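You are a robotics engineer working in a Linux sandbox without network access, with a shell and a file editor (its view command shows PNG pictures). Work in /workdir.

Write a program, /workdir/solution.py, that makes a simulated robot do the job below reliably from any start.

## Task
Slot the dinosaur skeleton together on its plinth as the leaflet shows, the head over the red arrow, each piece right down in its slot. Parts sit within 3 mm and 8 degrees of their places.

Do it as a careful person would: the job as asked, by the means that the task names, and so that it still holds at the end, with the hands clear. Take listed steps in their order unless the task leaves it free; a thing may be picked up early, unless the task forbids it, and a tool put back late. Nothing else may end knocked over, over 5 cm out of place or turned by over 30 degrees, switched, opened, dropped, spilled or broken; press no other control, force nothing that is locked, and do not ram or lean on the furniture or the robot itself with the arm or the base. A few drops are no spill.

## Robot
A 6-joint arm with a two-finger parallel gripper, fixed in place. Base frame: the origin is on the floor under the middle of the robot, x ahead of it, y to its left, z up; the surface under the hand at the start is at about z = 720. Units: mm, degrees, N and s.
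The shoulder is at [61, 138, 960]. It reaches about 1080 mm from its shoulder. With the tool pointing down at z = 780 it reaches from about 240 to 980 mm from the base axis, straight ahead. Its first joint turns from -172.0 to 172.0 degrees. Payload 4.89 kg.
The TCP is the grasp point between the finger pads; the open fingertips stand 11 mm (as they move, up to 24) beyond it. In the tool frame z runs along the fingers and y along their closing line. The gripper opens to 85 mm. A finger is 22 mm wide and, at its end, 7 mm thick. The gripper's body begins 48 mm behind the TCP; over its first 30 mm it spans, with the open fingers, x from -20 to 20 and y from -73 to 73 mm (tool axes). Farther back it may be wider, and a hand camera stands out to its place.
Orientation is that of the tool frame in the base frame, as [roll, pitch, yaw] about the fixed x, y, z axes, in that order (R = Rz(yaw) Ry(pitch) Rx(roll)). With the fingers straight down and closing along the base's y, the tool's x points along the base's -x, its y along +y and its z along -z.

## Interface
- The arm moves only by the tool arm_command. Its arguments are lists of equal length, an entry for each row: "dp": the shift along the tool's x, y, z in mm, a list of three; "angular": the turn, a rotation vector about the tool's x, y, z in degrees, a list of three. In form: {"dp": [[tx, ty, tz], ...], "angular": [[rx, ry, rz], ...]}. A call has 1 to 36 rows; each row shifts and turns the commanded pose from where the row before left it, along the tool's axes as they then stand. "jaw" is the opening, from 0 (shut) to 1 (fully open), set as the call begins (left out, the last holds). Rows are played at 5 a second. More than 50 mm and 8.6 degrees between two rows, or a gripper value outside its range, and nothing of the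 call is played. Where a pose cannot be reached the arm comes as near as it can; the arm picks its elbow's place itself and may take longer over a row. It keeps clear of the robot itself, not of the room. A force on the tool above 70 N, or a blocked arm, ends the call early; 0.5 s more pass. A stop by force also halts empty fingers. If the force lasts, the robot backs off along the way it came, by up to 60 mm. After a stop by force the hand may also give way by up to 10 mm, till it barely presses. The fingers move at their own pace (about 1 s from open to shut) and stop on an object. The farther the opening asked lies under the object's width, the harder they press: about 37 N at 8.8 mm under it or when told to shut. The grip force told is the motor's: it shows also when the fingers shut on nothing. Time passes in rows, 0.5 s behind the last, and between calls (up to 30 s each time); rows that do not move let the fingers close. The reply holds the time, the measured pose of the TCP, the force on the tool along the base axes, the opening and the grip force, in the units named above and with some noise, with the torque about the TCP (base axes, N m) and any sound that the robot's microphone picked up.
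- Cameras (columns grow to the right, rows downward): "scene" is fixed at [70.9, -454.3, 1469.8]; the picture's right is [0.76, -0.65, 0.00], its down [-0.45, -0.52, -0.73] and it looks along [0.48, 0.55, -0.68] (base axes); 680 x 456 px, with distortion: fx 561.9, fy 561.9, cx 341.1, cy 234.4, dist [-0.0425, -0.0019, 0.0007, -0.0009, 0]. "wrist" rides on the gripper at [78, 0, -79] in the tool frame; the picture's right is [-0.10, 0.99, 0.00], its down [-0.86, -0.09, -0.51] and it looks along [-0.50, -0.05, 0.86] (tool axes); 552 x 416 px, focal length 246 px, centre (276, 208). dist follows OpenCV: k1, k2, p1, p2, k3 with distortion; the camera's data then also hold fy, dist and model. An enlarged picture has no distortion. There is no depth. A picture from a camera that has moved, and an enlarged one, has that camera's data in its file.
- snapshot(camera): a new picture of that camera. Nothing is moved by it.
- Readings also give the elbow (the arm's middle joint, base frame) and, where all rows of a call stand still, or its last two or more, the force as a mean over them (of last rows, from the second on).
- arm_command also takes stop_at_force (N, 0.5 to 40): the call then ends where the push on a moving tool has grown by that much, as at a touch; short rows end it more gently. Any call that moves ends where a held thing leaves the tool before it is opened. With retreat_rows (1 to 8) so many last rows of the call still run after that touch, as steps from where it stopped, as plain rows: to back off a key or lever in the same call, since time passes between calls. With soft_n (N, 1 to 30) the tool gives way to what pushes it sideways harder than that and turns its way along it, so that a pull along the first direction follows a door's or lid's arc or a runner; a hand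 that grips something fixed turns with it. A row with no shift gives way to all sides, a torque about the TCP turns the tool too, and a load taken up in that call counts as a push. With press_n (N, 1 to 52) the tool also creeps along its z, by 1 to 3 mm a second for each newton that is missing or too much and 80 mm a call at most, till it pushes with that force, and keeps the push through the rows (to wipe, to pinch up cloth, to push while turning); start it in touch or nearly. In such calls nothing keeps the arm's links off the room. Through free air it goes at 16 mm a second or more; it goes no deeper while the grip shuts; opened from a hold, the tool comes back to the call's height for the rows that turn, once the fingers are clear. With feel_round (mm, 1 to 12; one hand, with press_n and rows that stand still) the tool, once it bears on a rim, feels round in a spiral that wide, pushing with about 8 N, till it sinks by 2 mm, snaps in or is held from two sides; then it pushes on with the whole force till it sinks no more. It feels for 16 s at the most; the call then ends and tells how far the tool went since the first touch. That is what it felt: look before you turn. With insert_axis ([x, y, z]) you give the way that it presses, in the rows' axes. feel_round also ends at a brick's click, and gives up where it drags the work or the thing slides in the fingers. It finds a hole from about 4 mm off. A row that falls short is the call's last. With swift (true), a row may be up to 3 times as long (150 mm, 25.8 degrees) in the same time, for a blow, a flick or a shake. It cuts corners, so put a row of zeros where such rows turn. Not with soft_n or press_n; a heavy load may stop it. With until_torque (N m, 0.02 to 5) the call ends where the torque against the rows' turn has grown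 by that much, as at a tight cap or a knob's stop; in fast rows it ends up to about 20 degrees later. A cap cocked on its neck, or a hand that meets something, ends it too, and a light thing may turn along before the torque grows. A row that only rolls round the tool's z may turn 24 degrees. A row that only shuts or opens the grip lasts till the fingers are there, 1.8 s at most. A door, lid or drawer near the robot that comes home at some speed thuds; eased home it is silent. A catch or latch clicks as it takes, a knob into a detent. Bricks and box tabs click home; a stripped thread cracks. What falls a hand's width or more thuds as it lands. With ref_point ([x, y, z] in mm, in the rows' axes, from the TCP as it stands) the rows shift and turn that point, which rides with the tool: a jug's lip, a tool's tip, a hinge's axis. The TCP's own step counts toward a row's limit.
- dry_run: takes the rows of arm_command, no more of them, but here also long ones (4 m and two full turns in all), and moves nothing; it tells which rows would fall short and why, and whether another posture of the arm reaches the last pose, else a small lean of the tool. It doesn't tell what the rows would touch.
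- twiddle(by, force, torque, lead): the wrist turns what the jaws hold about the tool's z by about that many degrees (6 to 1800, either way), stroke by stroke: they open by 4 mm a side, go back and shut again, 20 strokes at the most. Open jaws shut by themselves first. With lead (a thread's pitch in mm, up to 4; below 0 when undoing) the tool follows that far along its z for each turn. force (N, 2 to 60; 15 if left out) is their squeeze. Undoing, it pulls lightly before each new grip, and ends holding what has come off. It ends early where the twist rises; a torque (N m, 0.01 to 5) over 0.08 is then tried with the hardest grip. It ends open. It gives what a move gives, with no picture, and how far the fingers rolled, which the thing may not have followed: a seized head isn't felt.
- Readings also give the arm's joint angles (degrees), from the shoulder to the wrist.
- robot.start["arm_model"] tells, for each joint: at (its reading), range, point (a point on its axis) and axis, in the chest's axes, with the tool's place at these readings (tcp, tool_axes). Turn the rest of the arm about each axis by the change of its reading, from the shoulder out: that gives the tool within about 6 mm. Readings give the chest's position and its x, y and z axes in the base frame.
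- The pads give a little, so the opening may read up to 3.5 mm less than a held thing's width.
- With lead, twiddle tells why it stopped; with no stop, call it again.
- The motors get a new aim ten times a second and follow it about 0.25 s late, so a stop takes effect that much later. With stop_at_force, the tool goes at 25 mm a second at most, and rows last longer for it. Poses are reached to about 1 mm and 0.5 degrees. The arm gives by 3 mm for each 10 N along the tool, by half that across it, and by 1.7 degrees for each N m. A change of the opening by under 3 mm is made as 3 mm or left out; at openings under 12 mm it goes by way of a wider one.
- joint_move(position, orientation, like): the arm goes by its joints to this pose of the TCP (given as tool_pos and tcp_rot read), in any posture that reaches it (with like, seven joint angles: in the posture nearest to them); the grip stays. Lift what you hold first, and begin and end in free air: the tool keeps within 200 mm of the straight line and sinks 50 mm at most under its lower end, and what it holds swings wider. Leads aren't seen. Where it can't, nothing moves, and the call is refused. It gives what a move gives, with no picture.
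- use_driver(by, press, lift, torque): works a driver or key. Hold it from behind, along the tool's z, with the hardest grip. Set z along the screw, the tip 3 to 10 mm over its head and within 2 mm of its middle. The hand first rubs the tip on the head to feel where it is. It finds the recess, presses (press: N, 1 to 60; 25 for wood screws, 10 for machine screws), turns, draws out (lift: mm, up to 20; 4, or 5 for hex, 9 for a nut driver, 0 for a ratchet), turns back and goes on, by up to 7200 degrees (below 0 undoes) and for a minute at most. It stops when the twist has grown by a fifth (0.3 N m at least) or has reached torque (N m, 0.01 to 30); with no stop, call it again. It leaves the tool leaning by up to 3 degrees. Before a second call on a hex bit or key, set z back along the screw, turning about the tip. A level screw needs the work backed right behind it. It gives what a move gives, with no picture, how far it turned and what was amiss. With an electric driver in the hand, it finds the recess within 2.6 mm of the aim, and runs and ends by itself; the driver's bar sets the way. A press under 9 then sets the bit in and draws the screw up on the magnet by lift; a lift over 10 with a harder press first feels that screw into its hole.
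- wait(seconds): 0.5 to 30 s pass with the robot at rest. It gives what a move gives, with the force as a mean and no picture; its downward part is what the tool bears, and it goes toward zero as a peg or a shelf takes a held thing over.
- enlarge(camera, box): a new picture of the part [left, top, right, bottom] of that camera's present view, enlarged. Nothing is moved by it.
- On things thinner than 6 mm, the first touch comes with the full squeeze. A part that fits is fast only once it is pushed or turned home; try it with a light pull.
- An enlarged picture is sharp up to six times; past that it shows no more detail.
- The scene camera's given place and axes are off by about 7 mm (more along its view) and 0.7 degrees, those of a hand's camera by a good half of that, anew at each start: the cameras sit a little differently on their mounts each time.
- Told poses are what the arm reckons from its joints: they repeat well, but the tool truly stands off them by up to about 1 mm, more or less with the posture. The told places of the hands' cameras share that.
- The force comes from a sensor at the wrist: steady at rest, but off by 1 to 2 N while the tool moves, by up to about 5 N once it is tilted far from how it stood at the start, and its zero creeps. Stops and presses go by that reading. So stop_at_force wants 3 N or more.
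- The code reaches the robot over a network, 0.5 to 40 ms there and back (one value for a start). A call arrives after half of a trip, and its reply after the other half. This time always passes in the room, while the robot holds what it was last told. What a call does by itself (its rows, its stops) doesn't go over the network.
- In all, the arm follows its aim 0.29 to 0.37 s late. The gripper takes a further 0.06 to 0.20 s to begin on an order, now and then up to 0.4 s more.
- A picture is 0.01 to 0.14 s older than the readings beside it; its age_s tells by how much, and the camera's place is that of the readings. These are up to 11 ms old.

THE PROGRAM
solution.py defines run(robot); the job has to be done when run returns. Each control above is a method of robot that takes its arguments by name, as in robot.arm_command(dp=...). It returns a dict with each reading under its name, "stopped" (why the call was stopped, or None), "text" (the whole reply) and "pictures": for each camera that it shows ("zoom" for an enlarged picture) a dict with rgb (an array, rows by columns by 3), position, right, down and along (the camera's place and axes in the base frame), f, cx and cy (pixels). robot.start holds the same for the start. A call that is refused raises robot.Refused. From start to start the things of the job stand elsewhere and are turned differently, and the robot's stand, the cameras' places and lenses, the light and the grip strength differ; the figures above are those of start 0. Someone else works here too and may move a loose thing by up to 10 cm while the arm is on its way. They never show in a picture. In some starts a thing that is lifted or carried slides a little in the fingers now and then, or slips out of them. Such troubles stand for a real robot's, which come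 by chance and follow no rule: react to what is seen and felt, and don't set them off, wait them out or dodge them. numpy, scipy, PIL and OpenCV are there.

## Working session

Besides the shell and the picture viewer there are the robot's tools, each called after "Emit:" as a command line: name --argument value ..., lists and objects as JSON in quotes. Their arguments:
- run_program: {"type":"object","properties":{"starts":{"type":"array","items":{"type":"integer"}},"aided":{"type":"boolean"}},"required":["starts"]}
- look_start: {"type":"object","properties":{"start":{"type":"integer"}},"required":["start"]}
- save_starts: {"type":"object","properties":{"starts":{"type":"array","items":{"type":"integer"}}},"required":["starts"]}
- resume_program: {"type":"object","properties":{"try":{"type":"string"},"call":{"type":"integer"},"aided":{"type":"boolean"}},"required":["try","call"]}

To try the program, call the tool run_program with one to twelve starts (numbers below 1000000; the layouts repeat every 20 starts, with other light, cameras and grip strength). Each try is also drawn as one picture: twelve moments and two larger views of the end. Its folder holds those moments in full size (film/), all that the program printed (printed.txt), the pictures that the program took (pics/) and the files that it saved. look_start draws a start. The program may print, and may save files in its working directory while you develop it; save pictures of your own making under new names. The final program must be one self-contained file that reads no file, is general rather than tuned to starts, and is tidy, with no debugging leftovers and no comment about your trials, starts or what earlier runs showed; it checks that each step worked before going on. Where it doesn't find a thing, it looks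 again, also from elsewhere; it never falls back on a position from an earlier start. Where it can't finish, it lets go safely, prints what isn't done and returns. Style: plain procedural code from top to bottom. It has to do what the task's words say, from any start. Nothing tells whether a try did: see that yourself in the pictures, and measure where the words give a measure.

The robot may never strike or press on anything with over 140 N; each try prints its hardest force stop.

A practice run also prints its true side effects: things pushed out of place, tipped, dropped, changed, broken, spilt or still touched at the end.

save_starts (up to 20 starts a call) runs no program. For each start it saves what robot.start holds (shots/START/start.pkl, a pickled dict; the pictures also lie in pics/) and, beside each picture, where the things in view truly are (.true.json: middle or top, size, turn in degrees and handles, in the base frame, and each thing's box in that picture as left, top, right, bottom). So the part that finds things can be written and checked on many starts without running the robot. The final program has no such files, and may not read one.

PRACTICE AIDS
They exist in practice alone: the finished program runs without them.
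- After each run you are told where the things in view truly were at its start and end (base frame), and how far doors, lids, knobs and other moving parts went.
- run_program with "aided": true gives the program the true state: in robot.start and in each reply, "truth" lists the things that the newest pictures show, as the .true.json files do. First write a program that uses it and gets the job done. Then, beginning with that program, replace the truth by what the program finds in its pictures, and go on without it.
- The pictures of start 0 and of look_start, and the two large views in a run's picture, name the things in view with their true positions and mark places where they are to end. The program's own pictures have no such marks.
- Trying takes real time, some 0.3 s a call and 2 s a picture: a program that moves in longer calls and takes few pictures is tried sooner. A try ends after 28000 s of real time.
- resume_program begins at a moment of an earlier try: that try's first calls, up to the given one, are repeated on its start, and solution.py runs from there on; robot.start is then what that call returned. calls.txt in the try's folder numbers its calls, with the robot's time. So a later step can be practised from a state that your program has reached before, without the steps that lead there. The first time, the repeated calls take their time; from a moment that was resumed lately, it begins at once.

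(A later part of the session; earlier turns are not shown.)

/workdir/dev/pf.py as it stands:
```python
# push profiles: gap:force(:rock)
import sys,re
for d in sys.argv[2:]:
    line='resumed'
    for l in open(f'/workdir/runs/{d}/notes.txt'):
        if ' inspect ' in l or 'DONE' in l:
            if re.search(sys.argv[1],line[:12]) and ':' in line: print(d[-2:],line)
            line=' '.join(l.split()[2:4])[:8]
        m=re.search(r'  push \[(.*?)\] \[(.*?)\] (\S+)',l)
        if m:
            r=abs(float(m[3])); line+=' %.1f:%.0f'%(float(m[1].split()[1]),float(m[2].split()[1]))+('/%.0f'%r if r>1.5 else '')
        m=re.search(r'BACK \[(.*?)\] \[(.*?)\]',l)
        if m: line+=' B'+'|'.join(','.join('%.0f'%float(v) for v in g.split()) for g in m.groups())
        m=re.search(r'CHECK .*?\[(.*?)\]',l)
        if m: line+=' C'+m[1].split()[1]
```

Emit:
resume_program --try "040_start20" --call 379

```text
start 20: the program ran to its end; ended at 1372 s after 435 calls; force stops 0; side effects: none; picture: runs/045_start20/film.png
truly, at the start (base frame, mm): hind leg piece middle [541.0, -304.0, 786.0], turned 93.0 degrees; foreleg piece middle [534.0, -171.0, 786.0], turned 93.0 degrees; backbone middle [684.0, 86.0, 762.0], turned 102.0 degrees; small rib middle [503.0, 333.0, 766.0], turned 93.0 degrees; medium rib middle [538.0, -238.0, 772.0], turned 93.0 degrees; large rib middle [509.0, 234.0, 778.0], turned 93.0 degrees; large rib middle [505.0, 300.0, 778.0], turned 93.0 degrees; medium rib middle [499.0, 400.0, 772.0], turned 93.0 degrees; small rib middle [532.0, -138.0, 766.0], turned 93.0 degrees; tail bone middle [508.0, 267.0, 752.0], turned 93.0 degrees; tail bone middle [502.0, 367.0, 752.0], turned 93.0 degrees; tail bone middle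 [540.0, -271.0, 752.0], turned 93.0 degrees; neck frill middle [675.0, -237.0, 767.0], turned 93.0 degrees; horn piece middle [534.0, -205.0, 759.0], turned 93.0 degrees
truly, at the end (base frame, mm): hind leg piece middle [565.0, 130.0, 789.0], turned 93.0 degrees; foreleg piece middle [573.0, -27.0, 789.0], turned 93.0 degrees; backbone middle [569.0, 56.0, 833.0], turned -87.0 degrees; small rib middle [572.0, -2.0, 841.0], turned 93.0 degrees; medium rib middle [571.0, 19.0, 840.0], turned 94.0 degrees; large rib middle [569.0, 62.0, 837.0], turned 92.0 degrees; large rib middle [570.0, 41.0, 836.0], turned 93.0 degrees; medium rib middle [568.0, 84.0, 840.0], turned 92.0 degrees; small rib middle [567.0, 105.0, 843.0], turned 93.0 degrees; tail bone middle [564.0, 157.0, 842.0], turned 93.0 degrees; tail bone middle [562.0, 208.0, 827.0], turned 95.0 degrees; tail bone middle [563.0, 183.0, 834.0], turned 92.0 degrees; neck frill middle [575.0, -60.0, 858.0], turned 93.0 degrees; horn piece middle [577.0, -87.0, 851.0], turned 93.0 degrees; dinosaur plinth middle [570.0, 51.0, 739.0], turned -87.0 degrees; black work board middle [565.0, 50.0, 733.0], turned -87.0 degrees
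cpu 57 MB 207
```

```bash
cd /workdir && python3 dev/pf.py . 045_start20
```

```text
20 resumed 18.4:3 13.2:0 8.5:0 5.2:1 2.3:-0 0.2:3 0.1:6/2 B2,5,-0|3,-1,-0 B0,-0,-0|0,0,-0 C-0.11
20 tail bon 19.3:3 16.0:0 12.9:2 9.6:0 9.1:1/2 6.8:0/2 3.7:0 1.6:0 -0.3:1 B2,-0,-1|2,-1,-0 B-0,-0,-0|-0,-0,-0 C-0.24
20 tail bon 20.2:2/3 18.0:1/2 17.3:1/2 15.2:1/2 14.4:1/2 11.9:1 10.1:3/2 10.2:1/3 9.6:4/5 6.1:0/5 4.7:0/5 1.6:0/5 0.4:4/6 0.3:4/7 B-1,17,1|0,1,-0 B-2,-0,-0|-2,0,-0 B1,0,-0|1,-0,-0 C0.42
20 frill 0. 19.1:5 14.0:0 10.5:-0 9.4:3 7.0:0 5.2:-0 3.4:0 1.6:0 0.9:4 0.9:6/3 B0,-1,-1|0,2,-2 B-1,-1,-1|-1,-1,-1 B0,-1,-1|0,-2,-2 C-0.12
20 horns 0. 20.0:4 17.3:3/2 15.2:1/2 13.4:1/2 11.4:2 9.8:3/2 8.4:3/2 7.6:3/4 5.6:3/5 2.8:3/5 0.3:4/5 -1.7:2/6 B-1,1,0|-0,13,-1
20 horns 0. 1.8:-0 0.5:2 -0.8:1/3 B2,-0,0|2,4,-0 B1,-0,-0|1,-1,-0 C0.67
```

```bash
cd /workdir && f() { awk -v a=$2 -v b=$3 '$1>=a && $1<=b' runs/$1/notes.txt | grep -v -E "route|seen|touch" | sed -E 's/([0-9][0-9])\.[0-9][0-9]/\1/g; s/([0-9]\.[0-9])[0-9]/\1/g' | cut -c1-100; }; n=$(grep -n " ease " runs/045_start20/notes.txt | sed -E 's/^[0-9]+:([0-9]+).*/\1/' | tr '\n' ' '); echo $n; set -- $n; f 045_start20 $(($3-4)) $(($3+25)); echo; f 045_start20 $(($5-4)) $(($5+35))
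```

```text
27 116 198 282 370 412
194     bb [-0.5 -0.1 -0.5] [-1.4 15 -0.3] [0.6 0.8]
194   push [-0.8 0.3 -0.0] [0.2 3.9 -1.4] 5.8 
197     bb [-0.2 -0.0 -0.5] [-1.4 19 0.8] [0.6 0.8]
197   push [-0.7 0.3 -0.1] [-0.1 3.6 -1.3] 7.1 
198   ease [-0.4 3.1 -0.0] [-0.9 0.1 0.9] 7.1 
203 plinth [0.9 0.9] [-0.2 -0.0 0.0 -0.0]
205     bb [0.0 0.7 -0.2] [-0.7 16 1.1] [0.8 0.9]
205 BACK [-0.7 16 1.1] [0.0 0.7 -0.2]
205   leg [-0.3 0.2 -0.3] [1.1 0.8 -0.0] [0.9 0.9]
208   regrip 6.0 [1.6 0.1 0.5]
210   entered [0.4 5.4 7.2] [0.6 -1.7 1.8] 
211   reseat [0.1 0.4 -0.5] [0.7 1.0 12] 
213   centred [-0.2 0.4 -0.4] [1.7 1.5 5.6]
217 plinth [0.8 0.9] [0.0 -0.2 -0.0 -0.0]
219     bb [-2.0 0.0 -0.2] [-2.0 -0.1 -0.1] [0.7 0.9]
219 BACK [-2.0 -0.1 -0.1] [-2.0 0.0 -0.2]
219   leg [-0.0 0.0 -2.4] [-0.1 0.4 0.0] [0.8 0.9]
222   regrip 6.0 [1.0 0.4 0.7]
222   entered [0.5 2.6 0.2] [1.0 0.4 0.7] 
223   reseat [0.8 1.6 -0.4] [-0.1 4.2 13] 

366     bb [-0.1 -0.4 0.6] [0.5 14 -1.7] [0.7 0.8]
366   push [1.6 0.2 -0.9] [0.2 3.6 1.1] -5.4 
369     bb [-0.2 -0.2 0.6] [0.6 15 -1.4] [0.7 0.8]
369   push [1.2 -1.7 -0.6] [0.2 2.3 0.6] -5.7 
370   ease [1.4 0.5 -0.8] [-0.9 0.2 -1.0] -5.7 
375 plinth [0.8 0.9] [-0.2 -0.4 -0.3 -0.1]
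377     bb [-0.6 0.8 0.1] [-0.1 13 -1.3] [0.6 0.9]
377 BACK [-0.6 0.8 0.1] [-0.1 13 -1.3]
377   leg [0.3 0.1 0.2] [-0.1 -1.2 -0.0] [0.6 0.9]
380   regrip 6.0 [0.8 0.5 0.3]
382   entered [4.1 -4.3 10] [0.7 0.8 0.5] stopped in row 9: the force on the tool changed by
383   reseat [0.8 0.0 -0.5] [-1.5 1.1 11] 
385   centred [0.0 0.0 -0.3] [2.2 0.7 5.0]
389 plinth [0.8 0.8] [0.2 0.1 -0.0 -0.0]
391     bb [-0.8 2.2 -0.0] [-0.8 1.2 -1.1] [0.4 0.4]
393     bb [0.0 -0.1 -1.1] [0.0 -0.2 0.2] [0.5 0.5]
397 inspect horns 0.6 0.9 [-0.8 -138 96 88 -0.4 0.1]
400     bb [1.3 -1.1 0.3] [1.3 -1.9 1.9] [0.4 0.4]
403   regrip 6.0 [1.1 0.4 0.2]
405     bb [0.0 -0.0 0.2] [0.0 -0.1 1.4] [0.3 0.5]
405   push [-0.1 1.8 -1.0] [0.2 -0.3 0.0] 0.0 
```

```bash
cd /workdir && ls src dev && wc -l src/* && cat src/80_place.py
```

```text
dev:
base0.py
bb.npy
bb0.py
bb1.npy
build.sh
cal0.npy
col.py
dr.py
ed.py
ev.py
halves.pkl
ik.py
lib.py
lint.py
mem.py
mkmodels.py
note.py
outl.pkl
outl.py
outl2.py
ov.sh
pf.py
pics.py
plinth0.py
prof.py
rec.py
replay.py
resume.sh
score.py
state.py
survey0.py
sv.py
t1.py
t10.py
t11.py
t12.py
t13.py
t14.py
t15.py
t16.py
t2.py
t3.py
t4.py
t5.py
t6.py
t7.py
t8.py
t9.py
tr.py
vis0.py
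x0.py
x1.py
x2.py
x3.py
x4.py
x5.py

src:
00_head.py
10_models.py
20_geom.py
30_vision.py
40_robot.py
50_calib.py
60_find.py
70_pick.py
80_place.py
90_run.py
    12 src/00_head.py
    47 src/10_models.py
   244 src/20_geom.py
   231 src/30_vision.py
   125 src/40_robot.py
   131 src/50_calib.py
   364 src/60_find.py
   405 src/70_pick.py
   360 src/80_place.py
   113 src/90_run.py
  2032 total


# ---------------------------------------------------------------- measuring the skeleton

def both_views(job, points, margin):
    cameras = ["wrist", "scene"] if job["scene usable"] else ["wrist"]
    return [view for view in (look(job, camera, points, margin) for camera in cameras) if view]


def shows(job, body, views):
    return support(job, body, views) > 0.55 or any(support(job, body, [view]) > 0.78 for view in views)


def carry_along(job, number, before):
    """Moves the later parts of the skeleton as this part has moved from the pose before."""
    for body in job["skeleton"][number + 1:]:
        if not body["held"]:
            body["pose"] = job["skeleton"][number]["pose"] @ inverse(before) @ body["pose"]


def track_plinth(job):
    """Measures the plinth anew; False if it does not show near its place."""
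    plinth, before = job["plinth"], job["plinth"]["pose"]
    views = both_views(job, corners_of(job, plinth), 20)
    align(job, plinth, views, [8, 8, 0, 0, 0, 3], count=1500)
    refine(job, [plinth], views, [free(plinth, [3, 3, 0.3, 0.01, 0.01, 2]),
                                  free(job["mounts"]["scene"], [0.4, 0.4, 0.4, 1e-3, 1e-3, 1e-3])])
    carry_along(job, 0, before)
    note("plinth", [support(job, plinth, [v]) for v in views], six(inverse(before) @ plinth["pose"])[[0, 1, 2, 5]], bodies=[plinth], views=views, job=job)  #D
    return support(job, plinth, views) > 0.5


def locate_plinth(job):
    """Follows the plinth, which stands loose, and seeks it if it has gone; False if it is not found.

    The tool ends where it stood against the plinth.
    """
    plinth, scale, scene = job["plinth"], job["scale"], job["mounts"]["scene"]["pose"]
    station, height = inverse(plinth["pose"]) @ tool_pose(job), plinth["pose"][2, 3]
    if track_plinth(job):
        return True
    job["mounts"]["scene"]["pose"] = scene
    travel(job, job["work"] @ pointing_down((0, 0, 320), 0), load=110, settle=2)
    found = find_plinth(job, height + scale * PLINTH_SIZE[2] / 2)
    job["scale"], before = scale, plinth["pose"]
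    if found:
        plinth["pose"] = shift(*found["pose"][:2, 3], height) @ turn(heading(found["pose"][:3, 0]) * Z)
        carry_along(job, 0, before)
    travel(job, plinth["pose"] @ station, load=110, settle=2)
    return track_plinth(job)


def overhangs(piece):
    """Whether a piece's place is beyond the legs, so that a push on it rocks the backbone."""
    return abs(piece["along"]) > LEG_PLACE


def hip_at(job, end):
    """The backbone's joint with a leg, in the backbone's axes; end is positive toward the head."""
    return np.sign(end) * LEG_PLACE * job["scale"] * X


def follow_backbone(job, end, rock=4):
    """Refits the backbone, which may have rocked by so many degrees on the leg at one end."""
    backbone = job["skeleton"][3]
    before, hip = backbone["pose"], hip_at(job, end)
    views = both_views(job, corners_of(job, backbone), 10 + 2 * rock)
    align(job, backbone, views, rock * np.array([0.6, 0.2, 0, 0, 0.2, 1]), hip, count=200 * rock)
    refine(job, [backbone], views, [free(backbone, [2, 0.7, 0.2, 0.5, 0.5, 2], hip)], (4, 2, 2))
    carry_along(job, 3, before)
    note("    bb", off_seat(job, backbone, hip), off_seat(job, backbone, -hip), [support(job, backbone, [v]) for v in views], bodies=[backbone], views=views, job=job)  #D
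    return views


def measure_joint(job, piece, doubt):
    """Measures how the piece sits in the fingers, and the parts beneath that it slots into.

    It may have slid by doubt times the usual. False if one of them does not show.
    """
    bearers = job["skeleton"][1:3] if piece["kind"] == "backbone" else job["skeleton"][3:4]
    bodies, corners = [piece] + bearers, corners_of(job, piece)
    views = both_views(job, np.vstack([corners, corners - 35 * Z]), 20)
    pads, before = apply(inverse(piece["pose"]), 15 * Z), [body["pose"] for body in bodies]
    align(job, piece, views[-1:], doubt * np.array([5, 5, 0, 0, 0, 8]), pads, 3000 * doubt)
    freedoms = [free(piece, [3, 3, 0.3, 0.3, 0.15, 3], pads)]
    freedoms += [free(body, [0.5, 0.2, 0.3, 0.8, 0.15, 0.15]) for body in bearers]
    refine(job, bodies, views, freedoms, (6, 4, 3, 2, 2))
    for b, b0 in zip(bodies, before): note("joint", b["kind"], [support(job, b, [v]) for v in views], six(inverse(b0) @ b["pose"]))  #D
    note(None, bodies=bodies, views=views, job=job)  #D
    if all(shows(job, body, views) for body in bodies):
        return True
    for body, place in zip(bodies, before):
        body["pose"] = place
    return False


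def joint_of(job, piece):
    """The point, in a piece's axes, that comes to bear on its seat."""
    if piece["kind"] in (*LEGS, "backbone"):
        return np.zeros(3)
    return crossings(piece["kind"], 0).min() * job["scale"] * Y


def off_seat(job, piece, point=None):
    """How far a piece's joint stands from its seat: sideways, up the slot and out of its plane."""
    point = joint_of(job, piece) if point is None else point
    place = tool_pose(job) @ piece["pose"] if piece["held"] else piece["pose"]
    return apply(inverse(seat_of(job, piece)) @ place, point) - point


# ---------------------------------------------------------------- slotting a piece in

def tool_for(job, piece, height):
    """The tool pose that holds a piece so far over its seat; a symmetric one may face either way."""
    place = seat_of(job, piece) @ shift(0, height, 0)
    turns = (0,) if piece["kind"] == "backbone" else (0, 180)
    ahead = heading(job["work"][:3, 0])
    return min((place @ turn(angle * Y) @ inverse(piece["pose"]) for angle in turns),
               key=lambda tool: abs(wrapped(tool_yaw(tool) - ahead)))


def load_on(job, piece):
    """The force on the held piece, in the axes of its seat."""
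    return (force_on(job) - job["idle force"]) @ seat_of(job, piece)[:3, :3]


def _state(job, piece, what):  #D
    note("  " + what, off_seat(job, piece), load_on(job, piece), np.degrees(seat_of(job, piece)[2, 2]), (job["reading"]["stopped"] or "")[:50])  #D
def enter_plinth(job, piece):
    """Gets a leg's feet into their slot, which has no lead-in; False if they stay on its rim.

    The leg leans, so that the low edge of its feet dips into the slot. Under a light push it slides
    up to the slot's wall and is then righted.
    """
    rim = PLINTH_SLOT_DEPTH * job["scale"]
    mouth = tool_for(job, piece, rim + 1.5) @ piece["pose"]
    rows = [(-1.8, 10)] * 5 + [(offset, 10) for offset in np.linspace(-1.2, 4, 9)]
    rows += zip(np.linspace(4, 0.5, 11), np.linspace(10, 0, 11))
    poses = [mouth @ shift(0, 0, offset) @ turn(lean * X) @ inverse(piece["pose"])
             for offset, lean in rows]
    move(job, poses[0], step=5)
    move(job, *poses[1:], settle=3, press_n=4.5)
    _state(job, piece, "enter")  #D
    return off_seat(job, piece)[1] < rim - 1.5


def enter_joint(job, piece):
    """Lowers the held piece into the mouth of its joint; False if it meets the rim instead."""
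    depth = 17 if overhangs(piece) else 13
    move(job, tool_for(job, piece, JOINT_DEPTH + 3), step=5)
    move(job, tool_for(job, piece, depth), step=1.5, stop_at_force=12)
    _state(job, piece, "enter")  #D
    return off_seat(job, piece)[1] < depth + 5


def push_home(job, piece):
    """Pushes the held piece down its tight slot in short strokes, giving way to side loads."""
    last_gap = last_push = np.inf
    for _ in range(40):
        gap, load = off_seat(job, piece)[1], load_on(job, piece)
        _state(job, piece, "push")  #D
        bears = gap < 1.3 and last_gap - gap < 0.4 and load[1] > last_push + 1
        if bears or gap < -1.2 or load[1] > 25 or not holding(job, piece):
            break
        stroke = np.clip(0.2 * load, -0.8, 0.8) * (1, 0, 1) - np.clip(gap, 1.2, 2.5) * Y
        move_by(job, seat_of(job, piece)[:3, :3] @ stroke)
        last_gap, last_push = gap, load[1]
    ease_off(job, piece)


def ease_off(job, piece):
    """Takes most of the push off a seated piece."""
    move_by(job, ARM_GIVE * max(load_on(job, piece)[1] - 4, 0) * Z)


def wiggle_to(job, piece, target, amplitude):
    """Moves the tool to a target close by, rolling the held piece to and fro in its slot."""
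    tool, seat = tool_pose(job), seat_of(job, piece)
    step, pivot = inverse(tool) @ target, seat @ shift(*joint_of(job, piece) + 4 * Y)
    rolls = amplitude * np.array([1, 1, 0, -1, -1, 0] * 3 + [0.6, 0.6, 0, -0.3, -0.3, 0])
    move(job, *(pivot @ turn(roll * Z) @ inverse(pivot)
                @ nudged(tool, min(row / 18, 1) * np.r_[step[:3, 3], turn_of(step)])
                for row, roll in enumerate(rolls, 1)), settle=2)


def wiggle_home(job, piece):
    """Works the held piece down a slot beyond the legs, where a plain push would tip the backbone.

    Rolled to and fro, the slot's sides slip in turn under a light push. What rocking is left, the
    hand leans with, or the piece would jam; in the end it leads the backbone back down.
    """
    backbone, hip = job["skeleton"][3], hip_at(job, piece["along"])
    rest, last_gap = backbone["pose"], np.inf

    def tool_at(gap, share):
        rock = share * turn_of(inverse(rest) @ backbone["pose"])[2]
        rocked = nudged(rest, np.array([0, 0, 0, 0, 0, rock]), hip)
        return rocked @ inverse(backbone["pose"]) @ tool_for(job, piece, gap)

    for _ in range(20):
        follow_backbone(job, piece["along"])
        _state(job, piece, "push")  #D
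        gap, push = off_seat(job, piece)[1], load_on(job, piece)[1]
        if gap < -0.3 or gap < 1.3 and last_gap - gap < 0.4 or push > 10 or not holding(job, piece):
            break
        share, lead, amplitude = (0, 4, 7) if gap > 12 and last_gap - gap > 0.7 else (1, 2.2, 5)
        wiggle_to(job, piece, tool_at(max(gap - lead, -1), share), amplitude)
        last_gap = gap
    wiggle_to(job, piece, tool_at(gap, 0.5), 2)
    _state(job, piece, "ease")  #D


def drive_home(job, piece):
    """Takes the held piece from the mouth of its slot to its seat, and lets go."""
    if overhangs(piece):
        wiggle_home(job, piece)
    else:
        push_home(job, piece)
    piece.update(pose=tool_pose(job) @ piece["pose"], held=False)
    set_jaws(job, free_opening(piece))
    move_by(job, 45 * piece["pose"][:3, 1], step=8, settle=0)


def free_opening(piece):
    """How far the jaws can open round a piece that stands among its neighbours."""
    return 10 if piece["kind"].endswith("rib") else 13


def slot_in(job, piece):
    """Pushes the piece that is held over its slot home and lets go; False if it does not go in."""
    enter = enter_plinth if piece["kind"] in LEGS else enter_joint
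    for attempt in range(1, 5):
        if not (holding(job, piece) and locate_plinth(job)):
            break
        job["idle force"] = force_on(job)
        if measure_joint(job, piece, attempt) and enter(job, piece):
            drive_home(job, piece)
            return True
        move(job, tool_for(job, piece, HOVER), step=5, settle=2)
    return False


# ---------------------------------------------------------------- checking and pressing home

def grip_from_above(job, piece, point):
    """The tool pose with the fingertips on the faces of a placed piece, at a point in its axes."""
    ahead = heading(job["work"][:3, 0])
    yaw = ahead + wrapped(2 * (heading(piece["pose"][:3, 2]) + 90 - ahead)) / 2
    return pointing_down(apply(piece["pose"], point) + fingertip_reach(THICKNESS) * Z, yaw)


def close_on(job, piece, grip, opening):
    """Goes down to a grip on a placed piece and shuts the jaws; False if they do not hold it then."""
    travel(job, grip @ shift(0, 0, -40), settle=2, jaw=opening / 85)
    job["idle force"], piece["width"] = force_on(job), THICKNESS
    if move(job, grip, step=3, stop_at_force=5):
        set_jaws(job, 0)
    note("  regrip", job["reading"]["opening"], job["reading"]["force"])  #D
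    if holding(job, piece):
        return True
    set_jaws(job, opening)
    move(job, grip @ shift(0, 0, -45), step=8, settle=2)
    return False


def hover_over(job, along):
    """Brings the hand camera over a place along the skeleton."""
    x, y, _ = apply(job["plinth"]["pose"], along * job["scale"] * X)
    ahead = heading(job["work"][:3, 0])
    travel(job, pointing_down((x, y, clear_height(job)), ahead), settle=2)


def reseat_backbone(job, end, views):
    """Grips the backbone's top edge over one leg, guides it into that leg and pushes it down."""
    backbone, leg, scale = job["skeleton"][3], job["skeleton"][1 if end > 0 else 2], job["scale"]
    place, seat, hip = backbone["pose"], seat_of(job, backbone), hip_at(job, end)
    align(job, leg, views, [0, 0, 0, 6, 0, 0], count=100)
    refine(job, [leg], views, [free(leg, [0.1, 0.1, 0.2, 3, 0.2, 0.05])])
    astray = (hip_of(job, leg) - apply(place, hip - 11 * scale * Y)) * (1, 1, 0)
    aside, gap, _ = off_seat(job, backbone, hip)
    note("  leg", off_seat(job, leg, 92 * Y), astray, [support(job, leg, [v]) for v in views], bodies=[leg], views=views, job=job)  #D
    grip = grip_from_above(job, backbone, hip + 16 * scale * Y)
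    if close_on(job, backbone, grip, 26):
        if gap > 9:
            move(job, shift(0, 0, 2) @ grip, shift(*(astray + 2 * Z)) @ grip, step=1.5)
            move(job, shift(*(astray + (7 - gap) * Z)) @ grip, step=1.2, stop_at_force=8)
        home = seat @ shift(-np.clip(aside / 2, -0.8, 0.8), 0, 0) @ inverse(place) @ grip
        note("  entered", (tool_pose(job) - home)[:3, 3], job["reading"]["force"], (job["reading"]["stopped"] or "")[:50])  #D
        move(job, shift(0, 0, -5.5) @ home, step=1.2, stop_at_force=18)
        note("  reseat", (tool_pose(job) - home)[:3, 3], job["reading"]["force"], (job["reading"]["stopped"] or "")[:50])  #D
        ease_off(job, backbone)
        move_by(job, (home - tool_pose(job))[:3, 3] * (1, 1, 0))
        note("  centred", (tool_pose(job) - home)[:3, 3], job["reading"]["force"])  #D
        set_jaws(job, 20)


def settle_backbone(job, end):
    """Sees that the backbone is right down in both legs, with these upright; False if it is not."""
    backbone = job["skeleton"][3]
    for allowed in (1.2, 1.2, 1.4, 1.6, 2.0, 2.5):
        hover_over(job, -30 * np.sign(end))
        locate_plinth(job)
        views = follow_backbone(job, end, 10)
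        if not shows(job, backbone, views):
            views = follow_backbone(job, -end, 20)
        if not shows(job, backbone, views):
            return False
        offsets = {end: off_seat(job, backbone, hip_at(job, end)) for end in (1, -1)}
        higher = max(offsets, key=lambda end: offsets[end][1])
        note("BACK", *offsets.values())  #D
        if abs(offsets[higher][0]) < allowed and offsets[higher][1] < allowed:
            return True
        reseat_backbone(job, higher, views)
    return False


def measure_placed(job, piece, gap):
    """Measures a piece that stands about so far over its seat; False if it does not show."""
    hover_over(job, piece["along"] + 60 * np.sign(piece["along"]))
    bearer, joint = job["skeleton"][0 if piece["kind"] in LEGS else 3], joint_of(job, piece)
    piece["pose"] = seat_of(job, piece) @ shift(0, gap, 0)
    views = [dict(view, mount=dict(view["mount"]))
             for view in both_views(job, corners_of(job, piece), 40)]
    cameras = [free(view["mount"], [0.7, 0.7, 0.4, 1e-3, 1e-3, 1e-3]) for view in views]
    refine(job, [bearer], views, cameras, (4, 2))
    align(job, piece, views, [0, 5, 0.5, 5, 2, 2], joint, count=1500)
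    refine(job, [bearer, piece], views, [free(piece, [0.2, 2, 0.3, 2, 1.5, 1.5], joint), *cameras])
    note("CHECK", piece["kind"], off_seat(job, piece), turn_of(inverse(seat_of(job, piece)) @ piece["pose"]), [support(job, piece, [v]) for v in views], bodies=[piece, bearer], views=views, job=job)  #D
    return shows(job, piece, views)


def push_again(job, piece):
    """Grips a piece that stands partway down its slot, rights it and pushes it home."""
    gap = off_seat(job, piece)[1]
    grip = grip_from_above(job, piece, np.append(GRIPS[piece["kind"]][0], 0) * job["scale"])
    if close_on(job, piece, grip, free_opening(piece) + 3 * (gap > 9)):
        piece.update(pose=between_pads(tool_pose(job), piece["pose"]), held=True)
        if gap > 9:
            move(job, tool_for(job, piece, max(gap, 14)), step=1.5)
            measure_joint(job, piece, 1)
            move(job, tool_for(job, piece, 13), step=1.5, stop_at_force=12)
        drive_home(job, piece)


def settle_piece(job, piece):
    """Sees that a placed piece is right down, and pushes again if not; False if it is not then."""
    if piece["kind"] == "backbone":
        return settle_backbone(job, 1)
    for allowed in (1.8, 2.0, 2.3, 2.6):
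        if overhangs(piece) and not settle_backbone(job, piece["along"]):
            return False
        gap = max(off_seat(job, piece)[1], 0)
        if not (measure_placed(job, piece, gap)
                or locate_plinth(job) and measure_placed(job, piece, gap)
                or measure_placed(job, piece, gap + 10)):
            return False
        if off_seat(job, piece)[1] < allowed:
            return True
        push_again(job, piece)
    return False
```

```bash
cd /workdir && cat src/90_run.py && cat src/20_geom.py
```

```text
# ---------------------------------------------------------------- the job

def engaged(job, piece):
    """Whether a piece that was found loose stands in its own slot, if not yet right down."""
    aside, gap, astray = off_seat(job, piece)
    axes = (inverse(seat_of(job, piece)) @ piece["pose"])[:3, :3]
    mouth = PLINTH_SLOT_DEPTH - 4 if piece["kind"] in LEGS else JOINT_DEPTH - 4
    right_way = axes[1, 1] > 0.9 and (axes[2, 2] > 0.97 or piece["kind"] != "backbone")
    return right_way and abs(axes[2, 2]) > 0.97 and gap < mouth and abs(aside) < 9 and abs(astray) < 4


def handle(job, piece):
    """Slots a loose piece in, or else puts it where it can be taken better; True if it is in."""
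    grip = plan_grip(job, piece)
    if on_board(job, piece) and not upright(piece) and (not grip or len(job["failed grips"]) > 1):
        job["failed grips"] = []
        drag_clear(job, piece)
        return False
    if not (grip and fetch(job, piece, grip)):
        return False
    if not grip["final"]:
        put_down(job, piece, grip["place"], grip["opening"])
        return False
    if slot_in(job, piece):
        return True
    if holding(job, piece):
        place = parking_place(job, piece)
        over = shift(0, 0, CARRYING_HEIGHT) @ place @ inverse(piece["pose"])
        carry(job, piece, low_routes(job, piece, tool_pose(job), over)[0])
        put_down(job, piece, place, 22)
    else:
        piece.update(pose=tool_pose(job) @ piece["pose"], held=False)
    if len(job["skeleton"]) > 3:
        settle_backbone(job, 1)
    return False


def parking_place(job, piece):
    """A free place on the board for a piece that is held upright over the skeleton."""
    spot = apply(job["work"], -125 * X) if piece["kind"] == "backbone" else job["spots"][0]
    foot = KIT[piece["kind"]]["low"][1] * job["scale"]
    return shift(*spot - foot * Z) @ squared(tool_pose(job) @ piece["pose"])


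def add_piece(job, kind, along):
    """Finds a piece of this kind and slots it in at its place; False if that cannot be done."""
    piece, job["failed grips"] = None, []
    for _ in range(20):
        lost_at = piece and piece.get("last held at", piece["pose"][:3, 3])
        if not (piece and inspect(job, piece)):
            piece = find_piece(job, kind, along, lost_at)
        if not piece:
            return False
        if len(job["skeleton"]) > 3 and not on_board(job, piece):
            hover_over(job, 0)
            follow_backbone(job, along, 10)
        in_its_slot = engaged(job, piece)
        if in_its_slot or handle(job, piece):
            job["loose"] = without(job["loose"], piece)
            job["skeleton"].append(piece)
            seen_home = in_its_slot and kind != "backbone" and off_seat(job, piece)[1] < 1.5
            if in_its_slot and kind != "backbone" and not seen_home:
                push_again(job, piece)
            if settle_piece(job, piece) or seen_home:
                note("DONE")  #D
                del piece["views"]
                return True
            job["skeleton"].pop()
    return False


def set_up(job):
    """Finds the plinth, calibrates the cameras on it and finds the pieces; False if that fails."""
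    for _ in range(3):
        job.update(scale=1.0, mounts={"wrist": {"pose": pose()}, "scene": {"pose": pose()}})
        job["plinth"] = find_plinth(job, PLINTH_TOP_GUESS)
        if job["plinth"] and calibrate_hand_camera(job):
            job.update(work=work_frame(job), skeleton=[job["plinth"]])
            take_stock(job)
            note("scale", 1000 * job["scale"], "permille", job["scene usable"], six(job["plinth"]["pose"]))  #D
            return True
        move(job, pointing_down((450, 0, PLINTH_TOP_GUESS + 340), 0))
    return False


def leave(job):
    """Sets down whatever is still in the fingers, and lifts the hand clear."""
    if job["reading"]["gripper_force"] > 10 and job["reading"]["opening"] > 2:
        move_by(job, (job["work"][2, 3] + 25 - tool_pose(job)[2, 3]) * Z, step=4, stop_at_force=4)
        withdraw(job, min(job["reading"]["opening"] + 12, 85))
    move_by(job, (clear_height(job) + 60 - tool_pose(job)[2, 3]) * Z)


def run(robot):
    job = {"robot": robot, "reading": robot.start, "skeleton": [], "loose": [],
           "random": np.random.default_rng(0)}
    globals()["JOB"] = job  #D
    job["hand camera"] = inverse(tool_pose(job)) @ told_pose(robot.start["pictures"]["wrist"])
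    steps = list(STEPS)
    try:
        if set_up(job):
            while steps and add_piece(job, *steps[0]):
                steps.pop(0)
        else:
            print("The plinth could not be found and measured.")
    except robot.Refused as refusal:
        print("The robot refused a call:", refusal)
    if job["skeleton"]:
        leave(job)
    if steps:
        print("Not slotted in:", ", ".join(kind for kind, _ in steps))
THICKNESS = 5.97
PLINTH_SIZE = (260.0, 120.3, 19.4)
PLINTH_SLOTS = ((77.0, 6.4, 71.9), (-77.0, 6.4, 89.2))  # place along the plinth, width, length
ARROW = ((95.7, -19.1), (124.4, 0.0), (95.7, 19.1))
PLINTH_SLOT_DEPTH = 13.2
LEGS, LEG_PLACE = ("foreleg", "hind leg"), 77.0
JOINT_DEPTH = 27.0  # how far two slotted plates slide into one another, at most
HOVER = JOINT_DEPTH + 14  # how far over its seat a piece is held to be measured
# The leaflet's order, with each piece's place along the skeleton.
STEPS = (("foreleg", 77.0), ("hind leg", -77.0), ("backbone", 0.0), ("large rib", -10.3),
         ("large rib", 10.7), ("medium rib", -31.8), ("medium rib", 31.8), ("small rib", -52.9),
         ("small rib", 53.0), ("tail bone", -104.0), ("tail bone", -129.2), ("tail bone", -154.2),
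         ("frill", 109.8), ("horns", 136.7))
# Where the fingertips may take each kind of piece, in its outline's axes.
GRIPS = {"foreleg": [(0, 80)], "hind leg": [(0, 80)], "backbone": [(15, 7)],
         "large rib": [(0, 76.5)], "medium rib": [(0, 66)], "small rib": [(0, 55)],
         "tail bone": [(0, 28.5)], "frill": [(0, 44)], "horns": [(14, 30), (-14, 30)]}
# Where a fallen piece may be pinched by its edges: x, y, the closing line's angle, and the width.
PINCHES = {"foreleg": [(28.3, 57, 15, 19), (26, 19, 0, 19), (16, 89, 90, 33)],
           "hind leg": [(37.3, 56, 10, 19), (34.6, 19, 0, 19), (14, 89, 90, 33)],
           "backbone": [(0, 17, 90, 35), (42, 13, 81, 36), (-42, 13, 99, 37), (92, 3, 88, 34),
                        (-92, 3, 97, 34)],
           "large rib": [(0, 83, 0, 16), (39, 27, 15, 9)],
           "medium rib": [(0, 72.3, 0, 16), (32.5, 24, 15, 9)],
           "small rib": [(0, 61, 0, 16), (26, 14, 5, 9)],
           "tail bone": [(0, 19, 0, 39), (0, 20, 90, 40)],
           "frill": [(0, 47, 0, 79), (0, 35, 90, 70), (1.3, 32.6, 59, 76)],
           "horns": [(0, 44, 0, 50), (0, 8, 0, 29)]}
# How a piece may be put down to be taken anew: cost, tilt from lying flat, and roll in its plane.
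# It stands, rights itself, lies flat, or falls flat.
RESTING_POSTURES = ((0, 90, 0), (8, 90, 20), (8, 90, -20), (15, 0, 0), (15, 180, 0), (25, 50, 90),
                    (25, 50, -90), (25, 50, 180), (25, 130, 90), (25, 130, -90), (25, 130, 180))
STEEPEST_LEAN = 57.0  # of the tool from the vertical
LANES = (-155.0, 105.0)  # across the board: the ways past the racks and the skeleton
CARRYING_HEIGHT = 30.0
LEAFLET_FOOT = 180.0  # across the board; the leaflet leans back from there
PLINTH_TOP_GUESS = 746.0
RACK_HEIGHT = 17.0
BOARD_SIZE = (320.0, 790.0)  # across and along, at most
SKELETON_HEIGHT = 160.0
HEAVIEST_LOAD = 3.0  # more than any piece weighs, and less than the plinth
ARM_GIVE = 0.4  # mm for each newton along the tool
COLOURS = {  # hue from, hue to, saturation from, saturation to
    "foreleg": (125, 200, 0.25, 1), "hind leg": (62, 135, 0.3, 1), "backbone": (22, 55, 0.2, 0.8),
    "large rib": (-20, 21, 0.45, 1), "medium rib": (8, 35, 0.55, 1), "small rib": (25, 62, 0.55, 1),
    "frill": (195, 245, 0.25, 1), "horns": (10, 80, 0.02, 0.6), "tail bone": (250, 352, 0.22, 1),
}
# The grid over the board on which loose pieces are looked for, in the work frame, and the
# directions of edge that are told apart there.
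GRID_CORNER, GRID_CELL, GRID_SIZE = (-240, -495, -12), 3.0, (160, 331, 60)
TANGENTS = np.array([way / np.linalg.norm(way) for way in np.array([*np.ndindex(3, 3, 3)])[:13] - 1])
LEAST_MERIT, CLEAR_MERIT = 0.74, 0.85  # of a fit that is believed, and of one beyond doubt
PROBE_WEIGHTS = np.repeat([1 / 90, 0.35 / 30, -0.3 / 30], [90, 30, 30])  # rim, face, surroundings

X, Y, Z = np.eye(3)


# ---------------------------------------------------------------- poses

def pose(axes=np.eye(3), origin=(0, 0, 0)):
    matrix = np.eye(4)
    matrix[:3, :3], matrix[:3, 3] = axes, origin
    return matrix


def shift(*vector):
    return pose(origin=vector)


def turn(vector):
    return pose(Rotation.from_rotvec(vector, degrees=True).as_matrix())


def inverse(matrix):
    return pose(matrix[:3, :3].T, -matrix[:3, :3].T @ matrix[:3, 3])


def apply(matrix, points):
    return np.asarray(points) @ matrix[:3, :3].T + matrix[:3, 3]


def turn_of(matrix):
    return Rotation.from_matrix(matrix[:3, :3]).as_rotvec(degrees=True)


def nudged(matrix, change, pivot=np.zeros(3)):
    """The pose shifted by change[:3] and turned by change[3:] about a pivot, in its own axes."""
    return matrix @ shift(*(pivot + change[:3])) @ turn(change[3:]) @ shift(*-pivot)


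def gap_between(first, second):
    """How much two poses differ: millimetres of shift and degrees of turn together."""
    step = inverse(first) @ second
    return np.linalg.norm([*step[:3, 3], *turn_of(step)])


def unit(vectors):
    return vectors / np.maximum(np.linalg.norm(vectors, axis=-1, keepdims=True), 1e-9)


def heading(vector):
    return np.degrees(np.arctan2(vector[1], vector[0]))


def wrapped(angle):
    return (angle + 180) % 360 - 180


def pointing_down(position, yaw):
    """A tool pose with the fingers down; the hand camera then looks toward the heading yaw."""
    return shift(*position) @ turn(yaw * Z) @ pose(np.diag([-1.0, 1.0, -1.0]))


# ---------------------------------------------------------------- shapes

def parse_outline(text):
    return np.array([pair.split(",") for pair in text.split()], float)


def rectangle(middle_x, length, width):
    return np.array([(-1, -1), (1, -1), (1, 1), (-1, 1)]) * (length / 2, width / 2) + (middle_x, 0)


def inside(shape, points):
    """Which of the points (x, y) lie within a plate's outline."""
    a, b = shape["sides"]
    x, y = points[:, :1], points[:, 1:2]
    spans = (a[:, 1] > y) != (b[:, 1] > y)
    cut = a[:, 0] + (y - a[:, 1]) * (b[:, 0] - a[:, 0]) / (b[:, 1] - a[:, 1] + 1e-12)
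    return (spans & (x < cut)).sum(1) % 2 == 1


def crossings(kind, x):
    """The heights at which a piece's outline crosses the vertical at x."""
    a, b = KIT[kind]["sides"]
    spans = (a[:, 0] > x) != (b[:, 0] > x)
    a, b = a[spans], b[spans]
    return a[:, 1] + (x - a[:, 0]) * (b[:, 1] - a[:, 1]) / (b[:, 0] - a[:, 0])


def make_shape(loops, thickness, marks=(), spacing=1.5, bevel=0.14):
    """A plate between z = -thickness / 2 and +thickness / 2, with sample points on its edges.

    The first loop runs anticlockwise and holes clockwise; marks are printed on the +z face. An edge
    sample is a point, its tangent and the normals of the two faces that meet there.
    """
    half, edges = thickness / 2, []
    for number, loop in enumerate([*loops, *marks]):
        corners = np.c_[loop, np.zeros(len(loop))]
        sides = np.roll(corners, -1, 0) - corners
        normals = np.cross(unit(sides), Z)
        for corner, side, normal, before in zip(corners, sides, normals, np.roll(normals, 1, 0)):
            count = round(np.linalg.norm(side) / spacing)
            for point in corner + np.outer((np.arange(count) + 0.5) / max(count, 1), side):
                if number >= len(loops):
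                    edges.append((point + half * Z, unit(side), Z, Z))
                else:
                    edges += [(point + half * face - bevel * (face + normal), unit(side), face,
                               normal) for face in (Z, -Z)]
            if number < len(loops) and np.cross(before, normal)[2] > 0:
                edges += [(corner + z * half * Z, Z, before, normal) for z in (-0.4, 0.4)]
    shape = {"half": half, "edges": np.array(edges), "outline": loops[0],
             "sides": (np.vstack(loops), np.vstack([np.roll(loop, -1, 0) for loop in loops])),
             "low": loops[0].min(0), "high": loops[0].max(0)}
    evenly = np.outer(np.arange(1500), (0.7548777, 0.5698403)) % 1
    points = shape["low"] + evenly * (shape["high"] - shape["low"])
    deep = np.all([inside(shape, points + 1.5 * way[:2]) for way in (X, -X, Y, -Y)], 0)
    shape["face"] = np.c_[points, np.zeros(len(points))][deep][:150]
    return shape


def make_kit():
    kit = {"backbone": make_shape([parse_outline(BACKBONE_OUTLINE)], THICKNESS, spacing=2.0)}
    for kind, text in HALF_OUTLINES.items():
        right = parse_outline(text)
        kit[kind] = make_shape([np.vstack([right, right[::-1] * (-1, 1)])], THICKNESS)
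    slots = [rectangle(*slot)[::-1] for slot in PLINTH_SLOTS]
    kit["plinth"] = make_shape([rectangle(0, *PLINTH_SIZE[:2]), *slots], PLINTH_SIZE[2],
                               [np.array(ARROW)], spacing=3.0, bevel=0)
    return kit


KIT = make_kit()


def hidden_by(shape, placing, points, eye):
    """Which points a plate hides from the eye; placing maps the plate's axes to the base frame."""
    back = np.linalg.inv(placing)
    start = apply(back, points)
    ray = apply(back, eye) - start + 1e-9
    bounds = np.array([[*shape["low"] - 1, -shape["half"]], [*shape["high"] + 1, shape["half"]]])
    cuts = (bounds[:, None] - start) / ray
    near, far = np.maximum(cuts.min(0).max(1), 0), np.minimum(cuts.max(0).min(1), 1)
    hidden = near < far
    if hidden.any():
        first = (start + ray * near[:, None])[hidden, :2]
        run = (ray * (far - near)[:, None])[hidden, None, :2]
        a, b = shape["sides"]
        side, gap = b - a, a - first[:, None]
        cross = run[..., 0] * side[:, 1] - run[..., 1] * side[:, 0] + 1e-12
        on_run = (gap[..., 0] * side[:, 1] - gap[..., 1] * side[:, 0]) / cross
        on_side = (gap[..., 0] * run[..., 1] - gap[..., 1] * run[..., 0]) / cross
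        crossed = (abs(on_run - 0.5) < 0.5) & (abs(on_side - 0.5) < 0.5)
        hidden[hidden] = crossed.any(1) | inside(shape, first)
    return hidden


def fingertip_reach(opening):
    """How far the fingertips stand beyond the TCP: they swing on links as the jaws open."""
    return np.sqrt(57.2 ** 2 - (opening / 2 - 5.5) ** 2) - 33.0


def plate(loop, thickness):
    return {"half": thickness / 2, "low": np.min(loop, 0), "high": np.max(loop, 0),
            "sides": (np.array(loop), np.roll(loop, -1, 0))}


def hand_plates(tool, opening, margin):
    """The gripper as a few plates, each with its placing."""
    side = opening / 2 - 0.3 * margin
    tip = fingertip_reach(opening) + margin
    pad, finger = side + 7 + 1.3 * margin, side + 13.5 + 1.3 * margin
    parts = [([(side, tip), (side, tip - 39), (pad, tip - 39), (pad, tip)], 22),
             ([(pad, tip - 6), (pad, tip - 45), (finger, tip - 45), (finger, tip - 8)], 16),
             ([(side, tip - 38), (3, -95), (21, -95), (finger + 1, tip - 38)], 39),
             ([(finger, tip - 38), (30, -90), (side + 62, -70), (side + 31, tip - 46)], 27),
             ([(0, -48), (0, -300), (45, -300), (45, -80), (22, -48)], 42),
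             ([(0, -90), (0, -300), (45, -300), (45, -90)], 90)]
    return [(plate(loop, width + 2 * margin), tool @ pose(np.c_[way * Y, Z, way * X]))
            for loop, width in parts for way in (1, -1)]


def arm_plates(tool, opening, margin):
    """The gripper, its camera and the arm's wrist as plates, each with its placing."""
    wrist = apply(tool, -242 * Z)
    outward = (wrist - 60 * X)[:2]
    bearing = heading(outward) - np.degrees(np.arcsin(min(131 / np.linalg.norm(outward), 1)))
    left = apply(turn(bearing * Z), Y)
    back = unit(np.cross(left, tool[:3, 2]))
    return hand_plates(tool, opening, margin) + [
        (plate(rectangle(20, 164 + 2 * margin, 40 + 2 * margin), 52 + 2 * margin),
         tool @ shift(0, 0, -100)),
        (plate(rectangle(100, 130, 250), 130),
         pose(np.c_[back, left, np.cross(back, left)], wrist - 65 * left))]
```

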